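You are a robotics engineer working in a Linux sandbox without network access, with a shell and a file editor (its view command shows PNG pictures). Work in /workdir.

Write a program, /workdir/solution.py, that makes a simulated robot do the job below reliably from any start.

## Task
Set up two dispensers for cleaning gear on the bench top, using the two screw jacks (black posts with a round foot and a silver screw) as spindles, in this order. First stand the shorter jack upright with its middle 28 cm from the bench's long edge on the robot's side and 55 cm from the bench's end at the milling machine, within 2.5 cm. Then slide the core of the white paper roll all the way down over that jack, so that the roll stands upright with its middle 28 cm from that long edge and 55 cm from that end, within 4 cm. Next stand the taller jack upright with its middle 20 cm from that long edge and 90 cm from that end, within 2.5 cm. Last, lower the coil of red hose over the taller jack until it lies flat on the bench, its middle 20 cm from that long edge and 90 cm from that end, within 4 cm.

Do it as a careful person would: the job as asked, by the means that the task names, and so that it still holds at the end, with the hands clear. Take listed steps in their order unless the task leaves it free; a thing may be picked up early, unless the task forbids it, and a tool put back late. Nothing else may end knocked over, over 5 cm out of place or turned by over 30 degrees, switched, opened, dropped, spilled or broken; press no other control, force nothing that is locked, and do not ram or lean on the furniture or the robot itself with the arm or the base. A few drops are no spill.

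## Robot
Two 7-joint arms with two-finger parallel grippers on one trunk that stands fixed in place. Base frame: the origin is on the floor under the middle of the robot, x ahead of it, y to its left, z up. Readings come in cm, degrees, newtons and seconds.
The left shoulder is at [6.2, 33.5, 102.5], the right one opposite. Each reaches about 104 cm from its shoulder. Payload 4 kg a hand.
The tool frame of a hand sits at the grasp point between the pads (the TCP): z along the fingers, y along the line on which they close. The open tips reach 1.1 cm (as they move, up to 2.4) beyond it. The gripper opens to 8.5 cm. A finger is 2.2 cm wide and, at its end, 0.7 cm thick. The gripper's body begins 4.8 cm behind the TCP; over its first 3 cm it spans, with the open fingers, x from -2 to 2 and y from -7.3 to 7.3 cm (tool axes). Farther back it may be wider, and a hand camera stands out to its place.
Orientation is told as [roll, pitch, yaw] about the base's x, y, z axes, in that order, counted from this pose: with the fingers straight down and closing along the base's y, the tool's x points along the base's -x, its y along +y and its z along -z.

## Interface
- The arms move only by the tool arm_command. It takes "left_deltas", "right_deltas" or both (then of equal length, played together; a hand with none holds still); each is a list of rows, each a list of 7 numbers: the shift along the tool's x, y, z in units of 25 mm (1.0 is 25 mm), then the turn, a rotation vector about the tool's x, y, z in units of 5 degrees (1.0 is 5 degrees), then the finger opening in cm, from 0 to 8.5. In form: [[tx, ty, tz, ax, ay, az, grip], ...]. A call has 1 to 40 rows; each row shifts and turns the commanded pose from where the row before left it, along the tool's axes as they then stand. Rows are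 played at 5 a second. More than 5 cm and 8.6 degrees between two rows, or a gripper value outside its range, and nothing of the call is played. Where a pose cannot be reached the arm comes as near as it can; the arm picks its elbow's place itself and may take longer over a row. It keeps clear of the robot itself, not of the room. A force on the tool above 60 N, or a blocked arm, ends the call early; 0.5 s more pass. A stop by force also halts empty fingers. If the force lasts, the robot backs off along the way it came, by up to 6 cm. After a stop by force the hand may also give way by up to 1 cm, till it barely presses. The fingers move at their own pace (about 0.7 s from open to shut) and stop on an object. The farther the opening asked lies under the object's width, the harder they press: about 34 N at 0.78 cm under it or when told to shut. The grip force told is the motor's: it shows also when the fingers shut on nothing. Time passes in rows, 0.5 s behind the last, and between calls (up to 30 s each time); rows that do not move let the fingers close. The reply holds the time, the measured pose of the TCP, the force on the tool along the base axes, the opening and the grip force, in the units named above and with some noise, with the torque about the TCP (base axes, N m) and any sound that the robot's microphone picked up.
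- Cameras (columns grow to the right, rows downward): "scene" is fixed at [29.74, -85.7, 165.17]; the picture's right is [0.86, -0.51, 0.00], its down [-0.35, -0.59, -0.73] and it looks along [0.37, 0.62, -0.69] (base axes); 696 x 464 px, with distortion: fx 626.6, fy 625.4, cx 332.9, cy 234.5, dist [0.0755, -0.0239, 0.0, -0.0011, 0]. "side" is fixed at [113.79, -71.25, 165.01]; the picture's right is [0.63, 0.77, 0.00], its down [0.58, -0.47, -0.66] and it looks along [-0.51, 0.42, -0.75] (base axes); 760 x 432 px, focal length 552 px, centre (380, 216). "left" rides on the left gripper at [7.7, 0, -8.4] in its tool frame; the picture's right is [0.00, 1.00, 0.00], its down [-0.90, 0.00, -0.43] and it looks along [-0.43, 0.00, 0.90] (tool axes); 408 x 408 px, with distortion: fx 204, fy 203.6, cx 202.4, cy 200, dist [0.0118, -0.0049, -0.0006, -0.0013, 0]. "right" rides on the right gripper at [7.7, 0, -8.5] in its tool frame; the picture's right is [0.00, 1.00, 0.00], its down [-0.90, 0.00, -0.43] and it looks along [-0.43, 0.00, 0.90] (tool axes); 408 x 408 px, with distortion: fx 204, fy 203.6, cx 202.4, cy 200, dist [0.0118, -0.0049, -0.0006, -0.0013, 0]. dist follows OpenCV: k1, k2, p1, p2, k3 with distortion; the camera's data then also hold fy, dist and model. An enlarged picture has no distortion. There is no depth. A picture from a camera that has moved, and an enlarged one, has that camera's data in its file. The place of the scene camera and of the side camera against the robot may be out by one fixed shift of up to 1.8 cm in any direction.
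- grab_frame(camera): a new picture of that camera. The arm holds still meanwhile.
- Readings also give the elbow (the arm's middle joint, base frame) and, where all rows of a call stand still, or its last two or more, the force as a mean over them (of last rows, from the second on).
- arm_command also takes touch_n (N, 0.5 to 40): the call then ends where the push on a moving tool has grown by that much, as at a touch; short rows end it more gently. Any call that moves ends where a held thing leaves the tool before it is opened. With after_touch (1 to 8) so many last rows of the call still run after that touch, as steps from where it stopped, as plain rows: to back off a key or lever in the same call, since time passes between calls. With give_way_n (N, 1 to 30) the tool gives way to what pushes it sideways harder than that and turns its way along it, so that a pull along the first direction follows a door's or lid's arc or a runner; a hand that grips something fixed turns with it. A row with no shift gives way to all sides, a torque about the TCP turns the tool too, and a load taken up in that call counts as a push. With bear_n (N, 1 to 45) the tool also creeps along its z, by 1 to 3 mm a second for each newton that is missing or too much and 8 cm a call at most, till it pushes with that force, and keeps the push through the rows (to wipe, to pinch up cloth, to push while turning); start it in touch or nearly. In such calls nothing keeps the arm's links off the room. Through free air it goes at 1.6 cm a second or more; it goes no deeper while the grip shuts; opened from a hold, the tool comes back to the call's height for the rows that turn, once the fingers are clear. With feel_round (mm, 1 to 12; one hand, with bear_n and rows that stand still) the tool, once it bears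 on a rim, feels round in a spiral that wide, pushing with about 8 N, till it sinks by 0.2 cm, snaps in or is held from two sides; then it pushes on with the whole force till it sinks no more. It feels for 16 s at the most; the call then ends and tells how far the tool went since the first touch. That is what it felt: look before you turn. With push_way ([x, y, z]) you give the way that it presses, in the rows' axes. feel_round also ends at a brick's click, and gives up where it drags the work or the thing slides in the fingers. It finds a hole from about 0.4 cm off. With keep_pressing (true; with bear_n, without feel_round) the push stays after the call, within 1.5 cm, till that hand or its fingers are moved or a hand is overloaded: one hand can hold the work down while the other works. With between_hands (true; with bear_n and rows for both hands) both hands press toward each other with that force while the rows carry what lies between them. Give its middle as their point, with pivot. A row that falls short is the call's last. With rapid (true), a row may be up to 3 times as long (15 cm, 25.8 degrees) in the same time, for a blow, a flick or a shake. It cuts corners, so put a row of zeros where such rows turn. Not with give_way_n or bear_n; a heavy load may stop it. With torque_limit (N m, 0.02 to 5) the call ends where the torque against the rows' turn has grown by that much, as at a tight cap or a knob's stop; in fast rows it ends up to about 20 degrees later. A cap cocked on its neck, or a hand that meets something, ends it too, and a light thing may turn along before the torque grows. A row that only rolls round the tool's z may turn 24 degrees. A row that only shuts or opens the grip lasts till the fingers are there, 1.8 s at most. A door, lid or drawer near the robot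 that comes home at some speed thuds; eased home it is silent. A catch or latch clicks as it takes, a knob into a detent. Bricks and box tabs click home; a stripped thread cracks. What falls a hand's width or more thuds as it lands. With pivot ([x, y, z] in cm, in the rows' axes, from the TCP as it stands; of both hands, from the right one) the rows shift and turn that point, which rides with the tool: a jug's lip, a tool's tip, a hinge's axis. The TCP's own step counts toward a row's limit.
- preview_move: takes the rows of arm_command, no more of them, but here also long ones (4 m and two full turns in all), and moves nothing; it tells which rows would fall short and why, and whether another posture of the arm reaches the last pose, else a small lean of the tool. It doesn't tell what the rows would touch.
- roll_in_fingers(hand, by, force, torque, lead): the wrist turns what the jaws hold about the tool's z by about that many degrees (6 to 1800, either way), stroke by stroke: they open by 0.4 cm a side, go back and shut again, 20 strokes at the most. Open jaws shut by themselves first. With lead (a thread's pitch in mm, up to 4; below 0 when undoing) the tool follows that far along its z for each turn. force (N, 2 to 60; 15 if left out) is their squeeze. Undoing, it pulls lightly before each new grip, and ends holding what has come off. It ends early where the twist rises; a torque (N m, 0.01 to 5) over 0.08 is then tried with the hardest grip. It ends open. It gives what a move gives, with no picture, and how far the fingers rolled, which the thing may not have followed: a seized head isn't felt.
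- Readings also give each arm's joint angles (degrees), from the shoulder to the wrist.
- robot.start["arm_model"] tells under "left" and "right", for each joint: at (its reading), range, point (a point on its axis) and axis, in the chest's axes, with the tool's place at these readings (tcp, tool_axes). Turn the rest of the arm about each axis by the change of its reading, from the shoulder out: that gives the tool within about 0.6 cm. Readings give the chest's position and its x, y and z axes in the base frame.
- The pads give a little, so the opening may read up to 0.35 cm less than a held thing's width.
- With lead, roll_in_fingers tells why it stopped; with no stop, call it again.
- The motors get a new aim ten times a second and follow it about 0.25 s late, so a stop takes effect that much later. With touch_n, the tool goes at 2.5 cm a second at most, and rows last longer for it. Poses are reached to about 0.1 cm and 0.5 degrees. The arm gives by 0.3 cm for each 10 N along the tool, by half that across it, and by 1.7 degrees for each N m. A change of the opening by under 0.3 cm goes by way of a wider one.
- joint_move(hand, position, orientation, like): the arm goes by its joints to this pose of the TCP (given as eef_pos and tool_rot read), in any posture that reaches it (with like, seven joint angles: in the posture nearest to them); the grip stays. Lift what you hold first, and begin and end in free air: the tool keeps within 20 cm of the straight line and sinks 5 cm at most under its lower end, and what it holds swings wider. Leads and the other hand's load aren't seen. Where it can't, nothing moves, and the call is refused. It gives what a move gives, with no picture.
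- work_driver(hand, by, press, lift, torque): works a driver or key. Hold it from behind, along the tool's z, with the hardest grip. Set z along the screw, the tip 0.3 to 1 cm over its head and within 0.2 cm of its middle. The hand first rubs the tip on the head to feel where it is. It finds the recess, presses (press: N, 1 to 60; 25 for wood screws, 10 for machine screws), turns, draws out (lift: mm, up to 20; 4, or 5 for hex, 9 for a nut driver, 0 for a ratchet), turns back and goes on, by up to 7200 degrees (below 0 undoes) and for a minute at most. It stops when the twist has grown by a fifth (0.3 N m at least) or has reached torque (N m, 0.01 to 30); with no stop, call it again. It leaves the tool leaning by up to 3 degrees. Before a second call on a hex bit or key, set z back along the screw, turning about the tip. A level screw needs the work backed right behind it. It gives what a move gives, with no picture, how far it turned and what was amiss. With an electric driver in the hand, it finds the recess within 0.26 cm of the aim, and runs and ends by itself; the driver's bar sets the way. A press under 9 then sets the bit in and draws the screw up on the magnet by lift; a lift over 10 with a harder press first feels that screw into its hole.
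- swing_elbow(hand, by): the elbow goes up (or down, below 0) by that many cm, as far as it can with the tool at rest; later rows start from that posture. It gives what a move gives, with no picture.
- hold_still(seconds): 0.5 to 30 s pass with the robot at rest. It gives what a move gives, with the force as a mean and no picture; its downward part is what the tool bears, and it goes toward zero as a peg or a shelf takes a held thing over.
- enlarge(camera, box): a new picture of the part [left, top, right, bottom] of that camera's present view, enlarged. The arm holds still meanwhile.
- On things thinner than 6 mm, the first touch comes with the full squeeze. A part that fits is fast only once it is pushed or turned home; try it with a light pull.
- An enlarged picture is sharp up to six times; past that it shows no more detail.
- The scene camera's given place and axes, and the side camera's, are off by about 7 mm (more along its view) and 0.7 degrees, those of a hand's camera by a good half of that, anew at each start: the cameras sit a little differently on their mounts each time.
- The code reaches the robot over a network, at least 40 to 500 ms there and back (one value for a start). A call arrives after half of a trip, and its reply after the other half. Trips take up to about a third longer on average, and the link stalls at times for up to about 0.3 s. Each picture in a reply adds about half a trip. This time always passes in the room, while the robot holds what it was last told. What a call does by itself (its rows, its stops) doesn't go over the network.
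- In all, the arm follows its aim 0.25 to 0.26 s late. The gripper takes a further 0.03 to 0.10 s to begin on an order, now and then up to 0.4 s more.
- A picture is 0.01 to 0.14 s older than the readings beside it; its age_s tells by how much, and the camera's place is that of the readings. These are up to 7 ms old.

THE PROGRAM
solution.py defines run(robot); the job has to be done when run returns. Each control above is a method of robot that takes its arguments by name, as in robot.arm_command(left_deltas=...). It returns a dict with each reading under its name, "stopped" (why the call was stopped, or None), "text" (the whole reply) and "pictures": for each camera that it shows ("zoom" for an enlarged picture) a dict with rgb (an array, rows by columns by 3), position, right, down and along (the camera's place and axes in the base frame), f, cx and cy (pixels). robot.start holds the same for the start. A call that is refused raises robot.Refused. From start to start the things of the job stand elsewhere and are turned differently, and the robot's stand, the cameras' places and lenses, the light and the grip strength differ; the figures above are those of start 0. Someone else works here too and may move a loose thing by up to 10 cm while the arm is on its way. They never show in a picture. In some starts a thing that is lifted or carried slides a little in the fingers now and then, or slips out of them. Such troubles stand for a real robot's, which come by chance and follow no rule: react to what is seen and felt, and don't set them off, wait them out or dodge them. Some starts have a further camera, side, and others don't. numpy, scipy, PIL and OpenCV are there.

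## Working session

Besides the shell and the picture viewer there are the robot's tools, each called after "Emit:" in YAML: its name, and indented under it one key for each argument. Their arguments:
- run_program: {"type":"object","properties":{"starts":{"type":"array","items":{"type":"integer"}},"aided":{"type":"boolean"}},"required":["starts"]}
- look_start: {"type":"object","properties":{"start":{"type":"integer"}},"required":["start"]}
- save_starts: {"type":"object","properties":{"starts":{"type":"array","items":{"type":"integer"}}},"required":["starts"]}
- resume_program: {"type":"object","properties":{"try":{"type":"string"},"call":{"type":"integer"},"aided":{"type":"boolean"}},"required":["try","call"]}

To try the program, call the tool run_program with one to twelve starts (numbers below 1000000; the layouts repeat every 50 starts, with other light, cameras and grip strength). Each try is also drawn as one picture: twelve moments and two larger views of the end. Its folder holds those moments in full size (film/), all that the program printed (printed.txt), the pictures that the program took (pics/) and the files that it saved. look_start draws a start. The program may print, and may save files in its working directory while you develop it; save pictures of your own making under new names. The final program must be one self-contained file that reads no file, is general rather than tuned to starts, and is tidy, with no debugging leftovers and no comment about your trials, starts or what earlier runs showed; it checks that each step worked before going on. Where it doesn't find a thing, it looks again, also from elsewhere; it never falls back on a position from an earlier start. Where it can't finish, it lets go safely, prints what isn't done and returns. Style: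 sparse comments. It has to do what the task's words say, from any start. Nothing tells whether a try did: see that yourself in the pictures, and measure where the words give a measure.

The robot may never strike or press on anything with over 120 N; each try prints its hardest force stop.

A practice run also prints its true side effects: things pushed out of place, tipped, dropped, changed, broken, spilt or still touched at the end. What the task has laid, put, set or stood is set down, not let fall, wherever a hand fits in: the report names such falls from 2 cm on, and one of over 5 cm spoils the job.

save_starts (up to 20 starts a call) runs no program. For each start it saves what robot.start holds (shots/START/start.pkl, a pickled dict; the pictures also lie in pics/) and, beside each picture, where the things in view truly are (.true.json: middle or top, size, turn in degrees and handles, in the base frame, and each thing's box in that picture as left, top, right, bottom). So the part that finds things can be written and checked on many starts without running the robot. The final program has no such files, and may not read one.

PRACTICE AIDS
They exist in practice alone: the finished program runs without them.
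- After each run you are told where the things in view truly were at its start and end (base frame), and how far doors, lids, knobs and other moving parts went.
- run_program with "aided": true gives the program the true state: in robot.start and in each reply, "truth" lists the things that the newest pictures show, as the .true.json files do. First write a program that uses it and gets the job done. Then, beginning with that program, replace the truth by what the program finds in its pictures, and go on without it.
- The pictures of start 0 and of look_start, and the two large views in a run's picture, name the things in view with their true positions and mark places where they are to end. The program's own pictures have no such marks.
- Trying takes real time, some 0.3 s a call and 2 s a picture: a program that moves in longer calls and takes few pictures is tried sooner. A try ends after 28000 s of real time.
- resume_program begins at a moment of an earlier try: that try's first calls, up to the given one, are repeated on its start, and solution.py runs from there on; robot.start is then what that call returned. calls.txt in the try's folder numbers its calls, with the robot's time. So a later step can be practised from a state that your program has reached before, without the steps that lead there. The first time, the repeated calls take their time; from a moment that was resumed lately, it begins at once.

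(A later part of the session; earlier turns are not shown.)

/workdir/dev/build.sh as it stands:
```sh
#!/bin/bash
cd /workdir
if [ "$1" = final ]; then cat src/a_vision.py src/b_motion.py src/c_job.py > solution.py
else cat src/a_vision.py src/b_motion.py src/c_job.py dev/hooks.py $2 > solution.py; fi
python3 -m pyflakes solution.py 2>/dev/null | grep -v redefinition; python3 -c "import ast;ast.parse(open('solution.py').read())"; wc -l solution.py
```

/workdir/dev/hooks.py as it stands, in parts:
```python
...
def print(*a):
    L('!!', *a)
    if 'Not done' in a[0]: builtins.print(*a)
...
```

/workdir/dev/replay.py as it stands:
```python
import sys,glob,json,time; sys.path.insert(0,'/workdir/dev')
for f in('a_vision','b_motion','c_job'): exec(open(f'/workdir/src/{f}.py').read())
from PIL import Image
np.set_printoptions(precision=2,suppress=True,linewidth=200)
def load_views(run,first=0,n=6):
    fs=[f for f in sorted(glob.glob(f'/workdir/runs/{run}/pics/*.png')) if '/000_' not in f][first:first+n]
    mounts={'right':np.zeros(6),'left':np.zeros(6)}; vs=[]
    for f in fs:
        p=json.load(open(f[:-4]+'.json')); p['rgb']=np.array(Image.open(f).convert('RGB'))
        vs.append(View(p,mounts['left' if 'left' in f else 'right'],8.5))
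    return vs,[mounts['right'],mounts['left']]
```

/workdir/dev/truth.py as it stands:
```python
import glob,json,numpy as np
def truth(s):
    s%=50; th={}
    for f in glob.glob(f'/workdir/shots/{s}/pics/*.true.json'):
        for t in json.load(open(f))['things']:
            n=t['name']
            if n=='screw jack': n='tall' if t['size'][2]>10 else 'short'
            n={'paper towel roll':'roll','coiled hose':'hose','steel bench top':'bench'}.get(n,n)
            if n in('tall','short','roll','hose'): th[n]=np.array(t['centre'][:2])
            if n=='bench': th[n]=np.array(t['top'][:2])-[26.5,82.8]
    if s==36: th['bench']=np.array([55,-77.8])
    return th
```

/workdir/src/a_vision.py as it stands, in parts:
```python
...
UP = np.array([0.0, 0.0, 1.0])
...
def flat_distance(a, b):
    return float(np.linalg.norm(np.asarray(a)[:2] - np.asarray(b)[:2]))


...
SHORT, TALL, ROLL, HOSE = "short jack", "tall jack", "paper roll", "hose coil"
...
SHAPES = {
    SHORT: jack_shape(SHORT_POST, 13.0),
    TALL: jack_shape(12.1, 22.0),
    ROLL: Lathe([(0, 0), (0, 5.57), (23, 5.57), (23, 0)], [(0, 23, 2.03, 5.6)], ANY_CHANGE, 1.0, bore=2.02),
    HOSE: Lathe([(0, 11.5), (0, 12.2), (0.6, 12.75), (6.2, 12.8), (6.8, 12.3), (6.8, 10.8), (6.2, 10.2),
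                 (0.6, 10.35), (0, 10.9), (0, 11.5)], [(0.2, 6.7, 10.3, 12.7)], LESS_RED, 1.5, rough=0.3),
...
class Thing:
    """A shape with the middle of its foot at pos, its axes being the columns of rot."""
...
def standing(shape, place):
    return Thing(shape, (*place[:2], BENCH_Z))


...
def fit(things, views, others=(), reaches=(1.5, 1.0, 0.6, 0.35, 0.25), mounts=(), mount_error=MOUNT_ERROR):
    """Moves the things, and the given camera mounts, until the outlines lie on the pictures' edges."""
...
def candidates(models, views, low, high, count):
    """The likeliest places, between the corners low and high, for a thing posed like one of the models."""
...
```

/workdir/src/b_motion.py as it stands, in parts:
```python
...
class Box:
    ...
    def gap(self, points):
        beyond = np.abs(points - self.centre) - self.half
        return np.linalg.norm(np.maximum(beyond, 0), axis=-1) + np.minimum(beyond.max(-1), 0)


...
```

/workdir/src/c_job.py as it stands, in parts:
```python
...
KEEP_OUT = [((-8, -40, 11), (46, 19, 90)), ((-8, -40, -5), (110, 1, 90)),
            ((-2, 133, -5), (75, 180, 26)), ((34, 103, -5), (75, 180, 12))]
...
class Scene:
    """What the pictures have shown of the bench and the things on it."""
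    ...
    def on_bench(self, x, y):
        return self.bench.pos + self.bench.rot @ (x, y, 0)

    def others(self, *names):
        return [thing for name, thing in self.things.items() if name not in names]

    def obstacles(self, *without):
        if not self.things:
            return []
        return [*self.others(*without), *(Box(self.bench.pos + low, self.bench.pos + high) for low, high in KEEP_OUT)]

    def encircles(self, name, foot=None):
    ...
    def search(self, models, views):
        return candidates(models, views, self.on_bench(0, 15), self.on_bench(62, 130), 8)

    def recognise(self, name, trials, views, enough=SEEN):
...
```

```bash
cd /workdir; python3 - <<'E'
p='src/c_job.py'; s=open(p).read()
s=s.replace("""    def obstacles(self, *without):
        if not self.things:
            return []
        return [*self.others(*without), *(Box(self.bench.pos + low, self.bench.pos + high) for low, high in KEEP_OUT)]
""","""    def fixtures(self):
        return [Box(self.bench.pos + low, self.bench.pos + high) for low, high in KEEP_OUT]

    def obstacles(self, *without):
        return self.others(*without) + self.fixtures() if self.things else []
""")
s=s.replace("""        return candidates(models, views, self.on_bench(0, 15), self.on_bench(62, 130), 8)
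""","""        found = candidates(models, views, self.on_bench(0, 15), self.on_bench(62, 130), 40)
        return sorted(found, key=lambda thing: any(box.gap(thing.pos) < 0 for box in self.fixtures()))[:8]
""")
open(p,'w').write(s)
E
cat > dev/ranktest.py <<'E'
exec(open('/workdir/dev/replay.py').read())
from truth import truth
runs=[r.split('/')[-1] for p in sys.argv[2:] for r in sorted(glob.glob('/workdir/runs/'+p))]
for r in runs[int(sys.argv[1])::2]:
    s=int(r.split('start')[1]); T=truth(s); views,m=load_views(r,0,6)
    sc=Scene(); sc.bench=Thing(BenchTop,np.r_[T['bench'],72])
    th=[standing(SHAPES[HOSE],T['hose']),standing(SHAPES[ROLL],T['roll'])]
    fit([sc.bench,*th],views,reaches=(2,1.5,1,0.6),mounts=m)
    f=candidates([standing(SHAPES[SHORT],UP)],views,sc.on_bench(0,15),sc.on_bench(62,130),40)
    f=[t for t in f if not any(b.gap(t.pos)<0 for b in sc.fixtures())]
    print(s,[next((i for i,t in enumerate(f) if flat_distance(t.pos,T[k])<2),99) for k in('short','tall')],end='; ',flush=True)
E
export OMP_NUM_THREADS=1; (python3 dev/ranktest.py 0 '018_*' '022_*' '025_*' '026_*' > /tmp/l0.txt & python3 dev/ranktest.py 1 '018_*' '022_*' '025_*' '026_*' > /tmp/l1.txt; wait); cat /tmp/l0.txt /tmp/l1.txt
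```

```text
12 [1, 0]; 16 [2, 0]; 102 [1, 0]; 108 [1, 0]; 114 [0, 1]; 119 [1, 0]; 121 [0, 1]; 130 [0, 1]; 104 [1, 0]; 109 [0, 1]; 112 [0, 1]; 115 [1, 0]; 118 [1, 0]; 123 [1, 0]; 126 [0, 1]; 128 [1, 0]; 131 [1, 0]; 134 [0, 1]; 136 [0, 1]; 138 [0, 1]; 15 [1, 0]; 18 [1, 0]; 103 [0, 1]; 110 [0, 1]; 117 [1, 0]; 120 [1, 0]; 124 [1, 0]; 132 [1, 0]; 106 [0, 1]; 111 [1, 0]; 113 [0, 1]; 116 [3, 0]; 122 [1, 0]; 125 [0, 4]; 127 [1, 0]; 129 [0, 1]; 133 [0, 1]; 135 [0, 1]; 137 [1, 0]; 139 [1, 0]; 
```

```bash
cd /workdir; dev/build.sh
```

```text
1362 solution.py
```

Emit:
run_program:
  starts: [140,141,142,143,144,145,146,147,148,149]

```text
start 140: the program ran to its end; ended at 402 s after 179 calls; force stops 0; side effects: none; picture: runs/027_start140/film.png
truly, at the start (base frame, cm): screw jack middle [66.4, -42.4, 75.6], turned -162.0 degrees; steel bench top top [76.5, 0.0, 72.0], turned -180.0 degrees; paper towel roll middle [59.7, 8.1, 83.5], turned -180.0 degrees; screw jack middle [55.4, -6.3, 78.0], turned 40.0 degrees; coiled hose middle [70.4, 28.3, 75.4], turned -180.0 degrees; cycle stop button middle [47.3, -67.9, 112.6], slid to -0.0 (shut 0.0, open 0.4); cycle start button middle [47.3, -68.8, 117.4], slid to -0.0 (shut 0.0, open 0.4); emergency stop button middle [47.5, -67.7, 122.9], slid to 0.0 (shut 0.0, open 0.8); feed dial middle [58.5, -67.9, 113.2], turned to 30.0 degrees (shut -90.0, open 90.0); end key middle [55.7, -69.4, 117.9], slid to -0.0 (shut 0.0, open 0.2); count zero key middle [53.3, -70.0, 120.8], slid to -0.0 (shut 0.0, open 0.2); jack five head middle [55.4, -6.3, 93.0], turned to -0.0 degrees (shut 0.0, open 3600.0); rel key middle [58.0, -69.4, 117.7], slid to -0.0 (shut 0.0, open 0.2); hold key middle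 [55.6, -70.0, 120.8], slid to -0.0 (shut 0.0, open 0.2); jack five thread middle [55.4, -6.3, 86.3], slid to -0.0 (shut 0.0, open 2.0); abs key middle [60.3, -69.4, 117.7], slid to -0.0 (shut 0.0, open 0.2)
truly, at the end (base frame, cm): screw jack middle [77.9, -27.9, 75.6], turned -149.0 degrees; steel bench top top [76.5, 0.0, 72.0], turned -180.0 degrees; paper towel roll middle [77.6, -27.4, 85.4], turned 141.0 degrees; screw jack middle [70.2, 7.0, 78.0], turned 58.0 degrees; coiled hose middle [70.0, 6.6, 75.4], turned -180.0 degrees; jack five head middle [70.2, 7.0, 93.0], turned to 0.1 degrees (shut 0.0, open 3600.0); jack five thread middle [70.2, 7.0, 86.3], slid to 0.0 (shut 0.0, open 2.0); feed dial middle [58.5, -67.9, 113.2], turned to 30.0 degrees (shut -90.0, open 90.0); jack three head middle [77.9, -27.9, 84.0], turned to 0.4 degrees (shut 0.0, open 3600.0); cycle stop button middle [47.3, -67.9, 112.6], slid to -0.0 (shut 0.0, open 0.4); emergency stop button middle [47.5, -67.7, 122.9], slid to 0.0 (shut 0.0, open 0.8); degreaser bottle trigger middle [53.1, 54.0, 90.0], turned to -0.0 degrees (shut 0.0, open 20.0); end key middle [55.7, -69.4, 117.9], slid to -0.0 (shut 0.0, open 0.2); rel key middle [58.0, -69.4, 117.7], slid to -0.0 (shut 0.0, open 0.2); mode dial middle [67.0, -67.8, 112.8], turned to 60.0 degrees (shut -60.0, open 60.0); cycle start button middle [47.3, -68.8, 117.4], slid to -0.0 (shut 0.0, open 0.4)
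truly, parts that move: cycle stop button slides from 0 (shut) to 4 (open) mm: -0 at the start, -0 to -0 on the way, -0 at the end; cycle start button slides from 0 (shut) to 4 (open) mm: -0 at the start, -0 to -0 on the way, -0 at the end; emergency stop button slides from 0 (shut) to 8 (open) mm: 0 at the start, 0 to 0 on the way, 0 at the end; feed dial turns from -90 (shut) to 90 (open) degrees: 30 at the start, 30 to 30 on the way, 30 at the end; end key slides from 0 (shut) to 2 (open) mm: -0 at the start, -0 to -0 on the way, -0 at the end; count zero key slides from 0 (shut) to 2 (open) mm: -0 at the start, -0 to -0 on the way, -0 at the end; jack five head turns from 0 (shut) to 3600 (open) degrees: -0 at the start, -0 to 2.3 on the way, 0.1 at the end; rel key slides from 0 (shut) to 2 (open) mm: -0 at the start, -0 to -0 on the way, -0 at the end

start 141: the program ran to its end; ended at 465 s after 230 calls; force stops 0; side effects: none; picture: runs/027_start141/film.png
truly, at the start (base frame, cm): screw jack middle [64.6, -25.5, 75.6], turned -99.0 degrees; steel bench top top [76.5, 0.0, 72.0], turned 180.0 degrees; paper towel roll middle [85.6, -12.8, 83.5], turned 23.0 degrees; screw jack middle [56.6, -17.1, 78.0], turned -135.0 degrees; coiled hose middle [67.2, 30.9, 75.4], turned -12.0 degrees; jack five head middle [56.6, -17.1, 93.0], turned to -0.0 degrees (shut 0.0, open 3600.0); jack five thread middle [56.6, -17.1, 86.3], slid to -0.0 (shut 0.0, open 2.0); jack three head middle [64.6, -25.5, 84.0], turned to -0.0 degrees (shut 0.0, open 3600.0); jack three thread middle [64.6, -25.5, 79.3], slid to -0.0 (shut 0.0, open 2.0)
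truly, at the end (base frame, cm): screw jack middle [78.0, -28.0, 75.6], turned -97.0 degrees; steel bench top top [76.5, 0.0, 72.0], turned 180.0 degrees; paper towel roll middle [77.5, -27.4, 85.4], turned 18.0 degrees; screw jack middle [70.1, 7.2, 78.0], turned -129.0 degrees; coiled hose middle [70.5, 6.6, 75.4], turned -15.0 degrees; jack five head middle [70.1, 7.2, 93.0], turned to 2.1 degrees (shut 0.0, open 3600.0); jack five thread middle [70.1, 7.2, 86.3], slid to 0.0 (shut 0.0, open 2.0); jack three head middle [78.0, -28.0, 84.0], turned to -0.0 degrees (shut 0.0, open 3600.0); degreaser bottle trigger middle [53.1, 53.9, 90.0], turned to -0.0 degrees (shut 0.0, open 20.0); jack three thread middle [78.0, -28.0, 79.3], slid to -0.0 (shut 0.0, open 2.0)
truly, parts that move: jack five head turns from 0 (shut) to 3600 (open) degrees: -0 at the start, -0 to 2.6 on the way, 2.1 at the end; jack five thread slides from 0 (shut) to 20 (open) mm: -0 at the start, -0 to -0 on the way, 0 at the end; jack three head turns from 0 (shut) to 3600 (open) degrees: -0 at the start, -0 to -0 on the way, -0 at the end; jack three thread slides from 0 (shut) to 20 (open) mm: -0 at the start, -0 to -0 on the way, -0 at the end; degreaser bottle trigger turns from 0 (shut) to 20 (open) degrees: -0 at the start, -0 to -0 on the way, -0 at the end; vice two front jaw slides from 0 (shut) to 12 (open) mm: 6.1 at the start, 6.1 to 6.1 on the way, 6.1 at the end; program eighteen key slides from 0 (shut) to 2 (open) mm: -0 at the start, -0 to -0 on the way, -0 at the end; program fifteen key slides from 0 (shut) to 2 (open) mm: -0 at the start, -0 to -0 on the way, -0 at the end

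start 142: the program ran to its end; ended at 464 s after 220 calls; force stops 0; side effects: none; picture: runs/027_start142/film.png
truly, at the start (base frame, cm): screw jack middle [66.4, -24.7, 75.6], turned -128.0 degrees; steel bench top top [76.5, 0.0, 72.0], turned 180.0 degrees; paper towel roll middle [70.1, -11.0, 83.5], turned -102.0 degrees; screw jack middle [56.6, 8.3, 78.0], turned -55.0 degrees; coiled hose middle [68.8, 28.1, 75.4], turned 175.0 degrees; jack five head middle [56.6, 8.3, 93.0], turned to -0.0 degrees (shut 0.0, open 3600.0); jack five thread middle [56.6, 8.3, 86.3], slid to -0.0 (shut 0.0, open 2.0); jack three head middle [66.4, -24.7, 84.0], turned to -0.0 degrees (shut 0.0, open 3600.0); jack three thread middle [66.4, -24.7, 79.3], slid to -0.0 (shut 0.0, open 2.0); cycle stop button middle [47.3, -67.9, 112.6], slid to -0.0 (shut 0.0, open 0.4); feed dial middle [58.5, -67.9, 113.2], turned to 30.0 degrees (shut -90.0, open 90.0); cycle start button middle [47.3, -68.8, 117.4], slid to -0.0 (shut 0.0, open 0.4)
truly, at the end (base frame, cm): screw jack middle [78.1, -27.8, 75.6], turned -139.0 degrees; steel bench top top [76.5, 0.0, 72.0], turned 180.0 degrees; paper towel roll middle [78.2, -27.6, 85.5], turned -100.0 degrees; screw jack middle [70.1, 7.2, 78.0], turned -64.0 degrees; coiled hose middle [70.2, 6.9, 75.4], turned 177.0 degrees; jack five head middle [70.1, 7.2, 93.0], turned to 1.9 degrees (shut 0.0, open 3600.0); jack five thread middle [70.1, 7.2, 86.3], slid to 0.0 (shut 0.0, open 2.0); feed dial middle [58.5, -67.9, 113.2], turned to 30.0 degrees (shut -90.0, open 90.0); jack three head middle [78.1, -27.8, 84.0], turned to 3.6 degrees (shut 0.0, open 3600.0); cycle stop button middle [47.3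, -67.9, 112.6], slid to -0.0 (shut 0.0, open 0.4); degreaser bottle trigger middle [53.1, 53.9, 90.0], turned to -0.0 degrees (shut 0.0, open 20.0); end key middle [55.7, -69.4, 117.9], slid to -0.0 (shut 0.0, open 0.2); rel key middle [58.0, -69.4, 117.7], slid to -0.0 (shut 0.0, open 0.2); cycle start button middle [47.3, -68.8, 117.4], slid to -0.0 (shut 0.0, open 0.4); mode dial middle [67.0, -67.8, 112.8], turned to 60.0 degrees (shut -60.0, open 60.0); abs key middle [60.3, -69.4, 117.7], slid to -0.0 (shut 0.0, open 0.2)
truly, parts that move: jack five head turns from 0 (shut) to 3600 (open) degrees: -0 at the start, -0 to 1.9 on the way, 1.9 at the end; jack five thread slides from 0 (shut) to 20 (open) mm: -0 at the start, -0 to -0 on the way, 0 at the end; jack three head turns from 0 (shut) to 3600 (open) degrees: -0 at the start, -0 to 3.6 on the way, 3.6 at the end; jack three thread slides from 0 (shut) to 20 (open) mm: -0 at the start, -0 to -0 on the way, 0 at the end; cycle stop button slides from 0 (shut) to 4 (open) mm: -0 at the start, -0 to -0 on the way, -0 at the end; feed dial turns from -90 (shut) to 90 (open) degrees: 30 at the start, 30 to 30 on the way, 30 at the end; cycle start button slides from 0 (shut) to 4 (open) mm: -0 at the start, -0 to -0 on the way, -0 at the end; end key slides from 0 (shut) to 2 (open) mm: -0 at the start, -0 to -0 on the way, -0 at the end

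start 143: the program ran to its end; ended at 333 s after 172 calls; force stops 0; side effects: none; picture: runs/027_start143/film.png
truly, at the start (base frame, cm): screw jack middle [74.3, -45.1, 75.6], turned 124.0 degrees; steel bench top top [76.5, 0.0, 72.0], turned 180.0 degrees; paper towel roll middle [82.5, -14.2, 83.5], turned -125.0 degrees; screw jack middle [53.9, -7.7, 78.0], turned 157.0 degrees; coiled hose middle [69.7, 33.5, 75.4], turned -91.0 degrees; jack five head middle [53.9, -7.7, 93.0], turned to -0.0 degrees (shut 0.0, open 3600.0); jack five thread middle [53.9, -7.7, 86.3], slid to -0.0 (shut 0.0, open 2.0); jack three head middle [74.3, -45.1, 84.0], turned to -0.0 degrees (shut 0.0, open 3600.0); feed dial middle [58.5, -67.9, 113.2], turned to 30.0 degrees (shut -90.0, open 90.0); jack three thread middle [74.3, -45.1, 79.3], slid to -0.0 (shut 0.0, open 2.0); mode dial middle [67.0, -67.8, 112.8], turned to 60.0 degrees (shut -60.0, open 60.0); rel key middle [58.0, -69.4, 117.7], slid to -0.0 (shut 0.0, open 0.2); abs key middle [60.3, -69.4, 117.7], slid to -0.0 (shut 0.0, open 0.2); degreaser bottle trigger middle [53.1, 53.9, 90.0], turned to -0.0 degrees (shut 0.0, open 20.0); inch key middle [64.9, -69.3, 117.5], slid to -0.0 (shut 0.0, open 0.2); c two-seventy key middle [62.2, -70.0, 120.6], slid to -0.0 (shut 0.0, open 0.2)
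truly, at the end (base frame, cm): screw jack middle [78.1, -28.0, 75.6], turned 142.0 degrees; steel bench top top [76.5, 0.0, 72.0], turned 180.0 degrees; paper towel roll middle [77.9, -27.3, 85.4], turned -128.0 degrees; screw jack middle [70.2, 6.8, 78.0], turned 172.0 degrees; coiled hose middle [70.2, 8.1, 75.4], turned -87.0 degrees; jack five head middle [70.2, 6.8, 93.0], turned to 0.2 degrees (shut 0.0, open 3600.0); jack five thread middle [70.2, 6.8, 86.3], slid to 0.0 (shut 0.0, open 2.0); feed dial middle [58.5, -67.9, 113.2], turned to 30.0 degrees (shut -90.0, open 90.0); jack three head middle [78.1, -28.0, 84.0], turned to 0.2 degrees (shut 0.0, open 3600.0); degreaser bottle trigger middle [53.1, 53.9, 90.0], turned to -0.0 degrees (shut 0.0, open 20.0); rel key middle [58.0, -69.4, 117.7], slid to -0.0 (shut 0.0, open 0.2); mode dial middle [67.0, -67.8, 112.8], turned to 60.0 degrees (shut -60.0, open 60.0); abs key middle [60.3, -69.4, 117.7], slid to -0.0 (shut 0.0, open 0.2); inch key middle [64.9, -69.3, 117.5], slid to -0.0 (shut 0.0, open 0.2); c two-seventy key middle [62.2, -70.0, 120.6], slid to -0.0 (shut 0.0, open 0.2); c one-eighty key middle [64.5, -70.0, 120.6], slid to -0.0 (shut 0.0, open 0.2)
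truly, parts that move: jack five head turns from 0 (shut) to 3600 (open) degrees: -0 at the start, -0 to 0.2 on the way, 0.2 at the end; jack five thread slides from 0 (shut) to 20 (open) mm: -0 at the start, -0 to -0 on the way, 0 at the end; jack three head turns from 0 (shut) to 3600 (open) degrees: -0 at the start, -0 to 0.2 on the way, 0.2 at the end; feed dial turns from -90 (shut) to 90 (open) degrees: 30 at the start, 30 to 30 on the way, 30 at the end; jack three thread slides from 0 (shut) to 20 (open) mm: -0 at the start, -0 to -0 on the way, 0 at the end; mode dial turns from -60 (shut) to 60 (open) degrees: 60 at the start, 60 to 60 on the way, 60 at the end; rel key slides from 0 (shut) to 2 (open) mm: -0 at the start, -0 to -0 on the way, -0 at the end; abs key slides from 0 (shut) to 2 (open) mm: -0 at the start, -0 to -0 on the way, -0 at the end

start 144: the program ran to its end; ended at 392 s after 199 calls; force stops 0; side effects: none; picture: runs/027_start144/film.png
truly, at the start (base frame, cm): screw jack middle [82.7, -49.6, 75.6], turned 1.0 degrees; steel bench top top [81.5, 0.0, 72.0], turned 180.0 degrees; paper towel roll middle [87.6, -14.0, 83.5], turned 25.0 degrees; screw jack middle [58.6, -24.7, 78.0], turned -18.0 degrees; coiled hose middle [72.5, 28.0, 75.4], turned -165.0 degrees; cycle stop button middle [52.3, -67.9, 112.6], slid to -0.0 (shut 0.0, open 0.4); cycle start button middle [52.3, -68.8, 117.4], slid to -0.0 (shut 0.0, open 0.4); end key middle [60.7, -69.4, 117.9], slid to -0.0 (shut 0.0, open 0.2); feed dial middle [63.5, -67.9, 113.2], turned to 30.0 degrees (shut -90.0, open 90.0); rel key middle [63.0, -69.4, 117.7], slid to -0.0 (shut 0.0, open 0.2); abs key middle [65.3, -69.4, 117.7], slid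 to -0.0 (shut 0.0, open 0.2); tilt key middle [64.9, -70.0, 120.6], slid to -0.0 (shut 0.0, open 0.2); c two-seventy key middle [67.2, -70.0, 120.6], slid to -0.0 (shut 0.0, open 0.2); jack five head middle [58.6, -24.7, 93.0], turned to -0.0 degrees (shut 0.0, open 3600.0); inch key middle [69.9, -69.4, 117.5], slid to -0.0 (shut 0.0, open 0.2); mode dial middle [72.0, -67.8, 112.8], turned to 60.0 degrees (shut -60.0, open 60.0)
truly, at the end (base frame, cm): screw jack middle [83.1, -27.9, 75.6], turned 26.0 degrees; steel bench top top [81.5, 0.0, 72.0], turned 180.0 degrees; paper towel roll middle [83.1, -27.4, 85.5], turned 18.0 degrees; screw jack middle [75.4, 7.2, 78.0], turned -13.0 degrees; coiled hose middle [75.7, 7.9, 75.4], turned -156.0 degrees; jack five head middle [75.4, 7.2, 93.0], turned to 3.6 degrees (shut 0.0, open 3600.0); cycle stop button middle [52.3, -67.9, 112.6], slid to -0.0 (shut 0.0, open 0.4); feed dial middle [63.5, -67.9, 113.2], turned to 30.0 degrees (shut -90.0, open 90.0); degreaser bottle trigger middle [58.1, 53.9, 90.0], turned to -0.0 degrees (shut 0.0, open 20.0); jack five thread middle [75.4, 7.2, 86.3], slid to 0.0 (shut 0.0, open 2.0); cycle start button middle [52.3, -68.8, 117.4], slid to -0.0 (shut 0.0, open 0.4); end key middle [60.7, -69.4, 117.9], slid to -0.0 (shut 0.0, open 0.2); rel key middle [63.0, -69.4, 117.7], slid to -0.0 (shut 0.0, open 0.2); abs key middle [65.3, -69.4, 117.7], slid to -0.0 (shut 0.0, open 0.2); mode dial middle [72.0, -67.8, 112.8], turned to 60.0 degrees (shut -60.0, open 60.0); tilt key middle [64.9, -70.0, 120.6], slid to -0.0 (shut 0.0, open 0.2)
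truly, parts that move: cycle stop button slides from 0 (shut) to 4 (open) mm: -0 at the start, -0 to -0 on the way, -0 at the end; cycle start button slides from 0 (shut) to 4 (open) mm: -0 at the start, -0 to -0 on the way, -0 at the end; end key slides from 0 (shut) to 2 (open) mm: -0 at the start, -0 to -0 on the way, -0 at the end; feed dial turns from -90 (shut) to 90 (open) degrees: 30 at the start, 30 to 30 on the way, 30 at the end; rel key slides from 0 (shut) to 2 (open) mm: -0 at the start, -0 to -0 on the way, -0 at the end; abs key slides from 0 (shut) to 2 (open) mm: -0 at the start, -0 to -0 on the way, -0 at the end; tilt key slides from 0 (shut) to 2 (open) mm: -0 at the start, -0 to -0 on the way, -0 at the end; c two-seventy key slides from 0 (shut) to 2 (open) mm: -0 at the start, -0 to -0 on the way, -0 at the end

start 145: the program ran to its end; ended at 448 s after 196 calls; force stops 0; side effects: none; picture: runs/027_start145/film.png
truly, at the start (base frame, cm): screw jack middle [74.0, -39.3, 75.6], turned 42.0 degrees; steel bench top top [76.5, 5.0, 72.0], turned 180.0 degrees; paper towel roll middle [68.0, 4.8, 83.5], turned 96.0 degrees; screw jack middle [56.0, -0.8, 78.0], turned -105.0 degrees; coiled hose middle [64.4, 33.3, 75.4], turned 13.0 degrees; jack five head middle [56.0, -0.8, 93.0], turned to -0.0 degrees (shut 0.0, open 3600.0); jack five thread middle [56.0, -0.8, 86.3], slid to -0.0 (shut 0.0, open 2.0); jack three head middle [74.0, -39.3, 84.0], turned to -0.0 degrees (shut 0.0, open 3600.0); cycle stop button middle [47.3, -62.9, 112.6], slid to -0.0 (shut 0.0, open 0.4); feed dial middle [58.5, -62.9, 113.2], turned to 30.0 degrees (shut -90.0, open 90.0); cycle start button middle [47.3, -63.8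, 117.4], slid to -0.0 (shut 0.0, open 0.4); jack three thread middle [74.0, -39.3, 79.3], slid to -0.0 (shut 0.0, open 2.0); degreaser bottle trigger middle [53.1, 58.9, 90.0], turned to -0.0 degrees (shut 0.0, open 20.0); mode dial middle [67.0, -62.8, 112.8], turned to 60.0 degrees (shut -60.0, open 60.0); program fifteen key middle [70.3, -62.7, 104.5], slid to -0.0 (shut 0.0, open 0.2); program twelve key middle [70.3, -62.8, 106.8], slid to -0.0 (shut 0.0, open 0.2)
truly, at the end (base frame, cm): screw jack middle [78.1, -22.6, 75.6], turned 48.0 degrees; steel bench top top [76.5, 5.0, 72.0], turned 180.0 degrees; paper towel roll middle [77.5, -22.5, 85.5], turned 70.0 degrees; screw jack middle [70.2, 12.1, 78.0], turned -89.0 degrees; coiled hose middle [70.4, 12.2, 75.4], turned 16.0 degrees; jack five head middle [70.2, 12.1, 93.0], turned to 0.6 degrees (shut 0.0, open 3600.0); feed dial middle [58.5, -62.9, 113.2], turned to 30.0 degrees (shut -90.0, open 90.0); cycle stop button middle [47.3, -62.9, 112.6], slid to -0.0 (shut 0.0, open 0.4); jack five thread middle [70.2, 12.1, 86.3], slid to 0.0 (shut 0.0, open 2.0); cycle start button middle [47.3, -63.8, 117.4], slid to -0.0 (shut 0.0, open 0.4); mode dial middle [67.0, -62.8, 112.8], turned to 60.0 degrees (shut -60.0, open 60.0); c two-seventy key middle [62.2, -65.0, 120.6], slid to -0.0 (shut 0.0, open 0.2); program twelve key middle [70.3, -62.8, 106.8], slid to -0.0 (shut 0.0, open 0.2); program fifteen key middle [70.3, -62.7, 104.5], slid to -0.0 (shut 0.0, open 0.2); program eleven key middle [72.3, -62.8, 106.8], slid to -0.0 (shut 0.0, open 0.2); c zero key middle [69.3, -65.0, 120.6], slid to -0.0 (shut 0.0, open 0.2)
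truly, parts that move: jack five head turns from 0 (shut) to 3600 (open) degrees: -0 at the start, -0 to 0.6 on the way, 0.6 at the end; jack five thread slides from 0 (shut) to 20 (open) mm: -0 at the start, -0 to -0 on the way, 0 at the end; jack three head turns from 0 (shut) to 3600 (open) degrees: -0 at the start, -0 to 0.6 on the way, 0.6 at the end; cycle stop button slides from 0 (shut) to 4 (open) mm: -0 at the start, -0 to -0 on the way, -0 at the end; feed dial turns from -90 (shut) to 90 (open) degrees: 30 at the start, 30 to 30 on the way, 30 at the end; cycle start button slides from 0 (shut) to 4 (open) mm: -0 at the start, -0 to -0 on the way, -0 at the end; jack three thread slides from 0 (shut) to 20 (open) mm: -0 at the start, -0 to -0 on the way, 0 at the end; degreaser bottle trigger turns from 0 (shut) to 20 (open) degrees: -0 at the start, -0 to -0 on the way, -0 at the end

start 146: the program ran to its end; ended at 337 s after 153 calls; force stops 0; side effects: none; picture: runs/027_start146/film.png
truly, at the start (base frame, cm): screw jack middle [60.9, -13.4, 75.6], turned 156.0 degrees; steel bench top top [76.5, 5.0, 72.0], turned 180.0 degrees; paper towel roll middle [70.2, 6.0, 83.5], turned -8.0 degrees; screw jack middle [53.1, 7.3, 78.0], turned 174.0 degrees; coiled hose middle [68.9, 32.8, 75.4], turned 178.0 degrees; jack five head middle [53.1, 7.3, 93.0], turned to -0.0 degrees (shut 0.0, open 3600.0); jack five thread middle [53.1, 7.3, 86.3], slid to -0.0 (shut 0.0, open 2.0); jack three head middle [60.9, -13.4, 84.0], turned to -0.0 degrees (shut 0.0, open 3600.0); jack three thread middle [60.9, -13.4, 79.3], slid to -0.0 (shut 0.0, open 2.0); degreaser bottle trigger middle [53.1, 58.9, 90.0], turned to -0.0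 degrees (shut 0.0, open 20.0); cycle stop button middle [47.3, -62.9, 112.6], slid to -0.0 (shut 0.0, open 0.4); degreaser bottle middle [56.0, 60.0, 83.2], turned 20.0 degrees; feed dial middle [58.5, -62.9, 113.2], turned to 30.0 degrees (shut -90.0, open 90.0); cycle start button middle [47.3, -63.8, 117.4], slid to -0.0 (shut 0.0, open 0.4); program eighteen key middle [70.3, -62.7, 102.2], slid to -0.0 (shut 0.0, open 0.2)
truly, at the end (base frame, cm): screw jack middle [77.9, -23.0, 75.6], turned 144.0 degrees; steel bench top top [76.5, 5.0, 72.0], turned 180.0 degrees; paper towel roll middle [77.9, -22.4, 85.4], turned -23.0 degrees; screw jack middle [70.0, 12.0, 78.0], turned -178.0 degrees; coiled hose middle [70.8, 11.8, 75.4], turned 177.0 degrees; jack five head middle [70.0, 12.0, 93.0], turned to 0.2 degrees (shut 0.0, open 3600.0); feed dial middle [58.5, -62.9, 113.2], turned to 30.0 degrees (shut -90.0, open 90.0); cycle stop button middle [47.3, -62.9, 112.6], slid to -0.0 (shut 0.0, open 0.4); jack five thread middle [70.0, 12.0, 86.3], slid to 0.0 (shut 0.0, open 2.0); emergency stop button middle [47.5, -62.7, 122.9], slid to 0.0 (shut 0.0, open 0.8); end key middle [55.7, -64.4, 117.9], slid to -0.0 (shut 0.0, open 0.2); rel key middle [58.0, -64.4, 117.7], slid to -0.0 (shut 0.0, open 0.2); cycle start button middle [47.3, -63.8, 117.4], slid to -0.0 (shut 0.0, open 0.4); abs key middle [60.3, -64.4, 117.7], slid to -0.0 (shut 0.0, open 0.2); mode dial middle [67.0, -62.8, 112.8], turned to 60.0 degrees (shut -60.0, open 60.0); hold key middle [55.6, -65.0, 120.8], slid to -0.0 (shut 0.0, open 0.2)
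truly, parts that move: jack five head turns from 0 (shut) to 3600 (open) degrees: -0 at the start, -0 to 0.4 on the way, 0.2 at the end; jack five thread slides from 0 (shut) to 20 (open) mm: -0 at the start, -0 to -0 on the way, 0 at the end; jack three head turns from 0 (shut) to 3600 (open) degrees: -0 at the start, -0 to 0.5 on the way, 0.2 at the end; jack three thread slides from 0 (shut) to 20 (open) mm: -0 at the start, -0 to -0 on the way, 0 at the end; degreaser bottle trigger turns from 0 (shut) to 20 (open) degrees: -0 at the start, -0 to -0 on the way, -0 at the end; cycle stop button slides from 0 (shut) to 4 (open) mm: -0 at the start, -0 to -0 on the way, -0 at the end; feed dial turns from -90 (shut) to 90 (open) degrees: 30 at the start, 30 to 30 on the way, 30 at the end; cycle start button slides from 0 (shut) to 4 (open) mm: -0 at the start, -0 to -0 on the way, -0 at the end

start 147: the program ran to its end; ended at 353 s after 174 calls; force stops 0; side effects: none; picture: runs/027_start147/film.png
truly, at the start (base frame, cm): screw jack middle [60.7, -40.1, 75.6], turned 144.0 degrees; steel bench top top [76.5, 0.0, 72.0], turned 180.0 degrees; paper towel roll middle [60.2, -4.1, 83.5], turned 32.0 degrees; screw jack middle [55.4, -20.7, 78.0], turned 92.0 degrees; coiled hose middle [67.2, 28.2, 75.4], turned -75.0 degrees; jack five head middle [55.4, -20.7, 93.0], turned to -0.0 degrees (shut 0.0, open 3600.0); jack three head middle [60.7, -40.1, 84.0], turned to -0.0 degrees (shut 0.0, open 3600.0); jack five thread middle [55.4, -20.7, 86.3], slid to -0.0 (shut 0.0, open 2.0); jack three thread middle [60.7, -40.1, 79.3], slid to -0.0 (shut 0.0, open 2.0); feed dial middle [58.5, -67.9, 113.2], turned to 30.0 degrees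 (shut -90.0, open 90.0); cycle stop button middle [47.3, -67.9, 112.6], slid to -0.0 (shut 0.0, open 0.4); program seventeen key middle [72.3, -67.7, 102.2], slid to -0.0 (shut 0.0, open 0.2); mode dial middle [67.0, -67.8, 112.8], turned to 60.0 degrees (shut -60.0, open 60.0); program sixteen key middle [74.4, -67.7, 102.2], slid to -0.0 (shut 0.0, open 0.2); rel key middle [58.0, -69.4, 117.7], slid to -0.0 (shut 0.0, open 0.2); end key middle [55.7, -69.4, 117.9], slid to -0.0 (shut 0.0, open 0.2)
truly, at the end (base frame, cm): screw jack middle [78.6, -28.3, 75.6], turned 159.0 degrees; steel bench top top [76.5, 0.0, 72.0], turned 180.0 degrees; paper towel roll middle [78.1, -27.7, 85.4], turned 7.0 degrees; screw jack middle [70.2, 7.2, 78.0], turned 112.0 degrees; coiled hose middle [70.1, 7.1, 75.4], turned -72.0 degrees; jack five head middle [70.2, 7.2, 93.0], turned to 0.7 degrees (shut 0.0, open 3600.0); jack five thread middle [70.2, 7.2, 86.3], slid to 0.0 (shut 0.0, open 2.0); feed dial middle [58.5, -67.9, 113.2], turned to 30.0 degrees (shut -90.0, open 90.0); cycle stop button middle [47.3, -67.9, 112.6], slid to -0.0 (shut 0.0, open 0.4); jack three head middle [78.6, -28.3, 84.0], turned to 4.4 degrees (shut 0.0, open 3600.0); degreaser bottle trigger middle [53.1, 53.9, 90.0], turned to -0.0 degrees (shut 0.0, open 20.0); end key middle [55.7, -69.4, 117.9], slid to -0.0 (shut 0.0, open 0.2); rel key middle [58.0, -69.4, 117.7], slid to -0.0 (shut 0.0, open 0.2); cycle start button middle [47.3, -68.8, 117.4], slid to -0.0 (shut 0.0, open 0.4); mode dial middle [67.0, -67.8, 112.8], turned to 60.0 degrees (shut -60.0, open 60.0); abs key middle [60.3, -69.4, 117.7], slid to -0.0 (shut 0.0, open 0.2)
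truly, parts that move: jack five head turns from 0 (shut) to 3600 (open) degrees: -0 at the start, -0 to 0.7 on the way, 0.7 at the end; jack three head turns from 0 (shut) to 3600 (open) degrees: -0 at the start, -0 to 4.4 on the way, 4.4 at the end; jack five thread slides from 0 (shut) to 20 (open) mm: -0 at the start, -0 to -0 on the way, 0 at the end; jack three thread slides from 0 (shut) to 20 (open) mm: -0 at the start, -0 to -0 on the way, 0 at the end; feed dial turns from -90 (shut) to 90 (open) degrees: 30 at the start, 30 to 30 on the way, 30 at the end; cycle stop button slides from 0 (shut) to 4 (open) mm: -0 at the start, -0 to -0 on the way, -0 at the end; program seventeen key slides from 0 (shut) to 2 (open) mm: -0 at the start, -0 to -0 on the way, -0 at the end; mode dial turns from -60 (shut) to 60 (open) degrees: 60 at the start, 60 to 60 on the way, 60 at the end

start 148: the program ran to its end; ended at 353 s after 179 calls; force stops 0; side effects: none; picture: runs/027_start148/film.png
truly, at the start (base frame, cm): screw jack middle [63.2, -19.2, 75.6], turned -135.0 degrees; steel bench top top [76.5, 5.0, 72.0], turned 180.0 degrees; paper towel roll middle [91.8, -1.1, 83.5], turned -79.0 degrees; screw jack middle [56.4, 7.2, 78.0], turned 137.0 degrees; coiled hose middle [65.5, 32.0, 75.4], turned -178.0 degrees; jack three head middle [63.2, -19.2, 84.0], turned to -0.0 degrees (shut 0.0, open 3600.0); jack five head middle [56.4, 7.2, 93.0], turned to -0.0 degrees (shut 0.0, open 3600.0); jack three thread middle [63.2, -19.2, 79.3], slid to -0.0 (shut 0.0, open 2.0); jack five thread middle [56.4, 7.2, 86.3], slid to -0.0 (shut 0.0, open 2.0); degreaser bottle trigger middle [53.1, 58.9, 90.0], turned to -0.0 degrees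 (shut 0.0, open 20.0); degreaser bottle middle [56.0, 60.0, 83.2], turned 20.0 degrees
truly, at the end (base frame, cm): screw jack middle [78.0, -22.9, 75.6], turned -134.0 degrees; steel bench top top [76.5, 5.0, 72.0], turned 180.0 degrees; paper towel roll middle [78.0, -22.4, 85.5], turned -95.0 degrees; screw jack middle [70.1, 12.1, 78.0], turned 145.0 degrees; coiled hose middle [70.1, 12.3, 75.4], turned -173.0 degrees; jack five head middle [70.1, 12.1, 93.0], turned to 1.0 degrees (shut 0.0, open 3600.0); jack five thread middle [70.1, 12.1, 86.3], slid to 0.0 (shut 0.0, open 2.0); program eighteen key middle [70.3, -62.7, 102.2], slid to -0.0 (shut 0.0, open 0.2); program seventeen key middle [72.3, -62.7, 102.2], slid to -0.0 (shut 0.0, open 0.2); jack three head middle [78.0, -22.9, 84.0], turned to 1.9 degrees (shut 0.0, open 3600.0); program sixteen key middle [74.4, -62.7, 102.2], slid to -0.0 (shut 0.0, open 0.2); program nine key middle [78.2, -62.7, 102.2], slid to -0.0 (shut 0.0, open 0.2); jack three thread middle [78.0, -22.9, 79.3], slid to 0.0 (shut 0.0, open 2.0); program eight key middle [80.2, -62.7, 102.2], slid to -0.0 (shut 0.0, open 0.2); degreaser bottle trigger middle [53.1, 58.9, 90.0], turned to -0.0 degrees (shut 0.0, open 20.0); program seven key middle [82.3, -62.7, 102.2], slid to -0.0 (shut 0.0, open 0.2)
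truly, parts that move: jack three head turns from 0 (shut) to 3600 (open) degrees: -0 at the start, -0 to 1.9 on the way, 1.9 at the end; jack five head turns from 0 (shut) to 3600 (open) degrees: -0 at the start, -0 to 1.1 on the way, 1 at the end; jack three thread slides from 0 (shut) to 20 (open) mm: -0 at the start, -0 to -0 on the way, 0 at the end; jack five thread slides from 0 (shut) to 20 (open) mm: -0 at the start, -0 to -0 on the way, 0 at the end; degreaser bottle trigger turns from 0 (shut) to 20 (open) degrees: -0 at the start, -0 to -0 on the way, -0 at the end; program eighteen key slides from 0 (shut) to 2 (open) mm: -0 at the start, -0 to -0 on the way, -0 at the end; program seventeen key slides from 0 (shut) to 2 (open) mm: -0 at the start, -0 to -0 on the way, -0 at the end; program sixteen key slides from 0 (shut) to 2 (open) mm: -0 at the start, -0 to -0 on the way, -0 at the end

start 149: the program ran to its end; ended at 357 s after 178 calls; force stops 0; side effects: none; picture: runs/027_start149/film.png
truly, at the start (base frame, cm): screw jack middle [59.7, -46.3, 75.6], turned -165.0 degrees; steel bench top top [76.5, 0.0, 72.0], turned -180.0 degrees; paper towel roll middle [57.9, -16.5, 83.5], turned 67.0 degrees; screw jack middle [57.0, -2.0, 78.0], turned 180.0 degrees; coiled hose middle [60.8, 27.7, 75.4], turned -6.0 degrees; jack three head middle [59.7, -46.3, 84.0], turned to -0.0 degrees (shut 0.0, open 3600.0); jack five head middle [57.0, -2.0, 93.0], turned to -0.0 degrees (shut 0.0, open 3600.0); jack three thread middle [59.7, -46.3, 79.3], slid to -0.0 (shut 0.0, open 2.0); jack five thread middle [57.0, -2.0, 86.3], slid to -0.0 (shut 0.0, open 2.0); program eighteen key middle [70.3, -67.7, 102.2],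 slid to -0.0 (shut 0.0, open 0.2); program seventeen key middle [72.3, -67.7, 102.2], slid to -0.0 (shut 0.0, open 0.2); degreaser bottle trigger middle [53.1, 54.0, 90.0], turned to -0.0 degrees (shut 0.0, open 20.0); program sixteen key middle [74.4, -67.7, 102.2], slid to -0.0 (shut 0.0, open 0.2); program nine key middle [78.2, -67.7, 102.2], slid to -0.0 (shut 0.0, open 0.2); program six key middle [78.2, -67.7, 104.5], slid to -0.0 (shut 0.0, open 0.2); program eight key middle [80.2, -67.7, 102.2], slid to -0.0 (shut 0.0, open 0.2)
truly, at the end (base frame, cm): screw jack middle [78.3, -27.7, 75.6], turned -138.0 degrees; steel bench top top [76.5, 0.0, 72.0], turned -180.0 degrees; paper towel roll middle [78.4, -27.3, 85.5], turned 49.0 degrees; screw jack middle [70.1, 7.1, 78.0], turned -169.0 degrees; coiled hose middle [70.5, 7.0, 75.4], turned 1.0 degrees; jack five head middle [70.1, 7.1, 93.0], turned to -0.0 degrees (shut 0.0, open 3600.0); jack five thread middle [70.1, 7.1, 86.3], slid to -0.0 (shut 0.0, open 2.0); jack three head middle [78.3, -27.7, 84.0], turned to 2.0 degrees (shut 0.0, open 3600.0); degreaser bottle trigger middle [53.1, 54.0, 90.0], turned to -0.0 degrees (shut 0.0, open 20.0); program eighteen key middle [70.3, -67.7, 102.2], slid to -0.0 (shut 0.0, open 0.2); jack three thread middle [78.3, -27.7, 79.3], slid to 0.0 (shut 0.0, open 2.0); program seventeen key middle [72.3, -67.7, 102.2], slid to -0.0 (shut 0.0, open 0.2); program sixteen key middle [74.4, -67.7, 102.2], slid to -0.0 (shut 0.0, open 0.2)
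truly, parts that move: jack three head turns from 0 (shut) to 3600 (open) degrees: -0 at the start, -0 to 2 on the way, 2 at the end; jack five head turns from 0 (shut) to 3600 (open) degrees: -0 at the start, -0 to -0 on the way, -0 at the end; jack three thread slides from 0 (shut) to 20 (open) mm: -0 at the start, -0 to -0 on the way, 0 at the end; jack five thread slides from 0 (shut) to 20 (open) mm: -0 at the start, -0 to -0 on the way, -0 at the end; program eighteen key slides from 0 (shut) to 2 (open) mm: -0 at the start, -0 to -0 on the way, -0 at the end; program seventeen key slides from 0 (shut) to 2 (open) mm: -0 at the start, -0 to -0 on the way, -0 at the end; degreaser bottle trigger turns from 0 (shut) to 20 (open) degrees: -0 at the start, -0 to -0 on the way, -0 at the end; program sixteen key slides from 0 (shut) to 2 (open) mm: -0 at the start, -0 to -0 on the way, -0 at the end
```

```bash
cd /workdir; python3 dev/ev.py 027; cp -r src src_v4; dev/build.sh final; cp solution.py dev/final_candidate.py; awk 'length>120{print FILENAME": "FNR": "length}' src/*.py
```

```text
140 401 [tall #111r22 z95 row5: the load touched something]
141 464 [short #35r12 z94: the short jack isn't where it was] snag(#127r29 z102 row4) [tall #162r30 z96 row3: the load touched something]
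142 463 [short #38r17 z86 row3: the load touched something] [paper #88r10 z100: the paper roll isn't where it was] [tall #152l16 z95 row13: the load touched something]
143 332 [short #35r13 z93: the short jack isn't where it was]
144 392 [short #36r12 z93: the short jack isn't where it was]
145 446 [short #35r13 z93: the short jack isn't where it was] [short #58r25 z86 row7: the load touched something]
146 337 
147 352 [short #35r12 z93: the short jack isn't where it was]
148 352 
149 357 [short #38r28 z86 row7: the load touched something]
1273 solution.py
src/c_job.py: 55: 126
src/c_job.py: 377: 122
```

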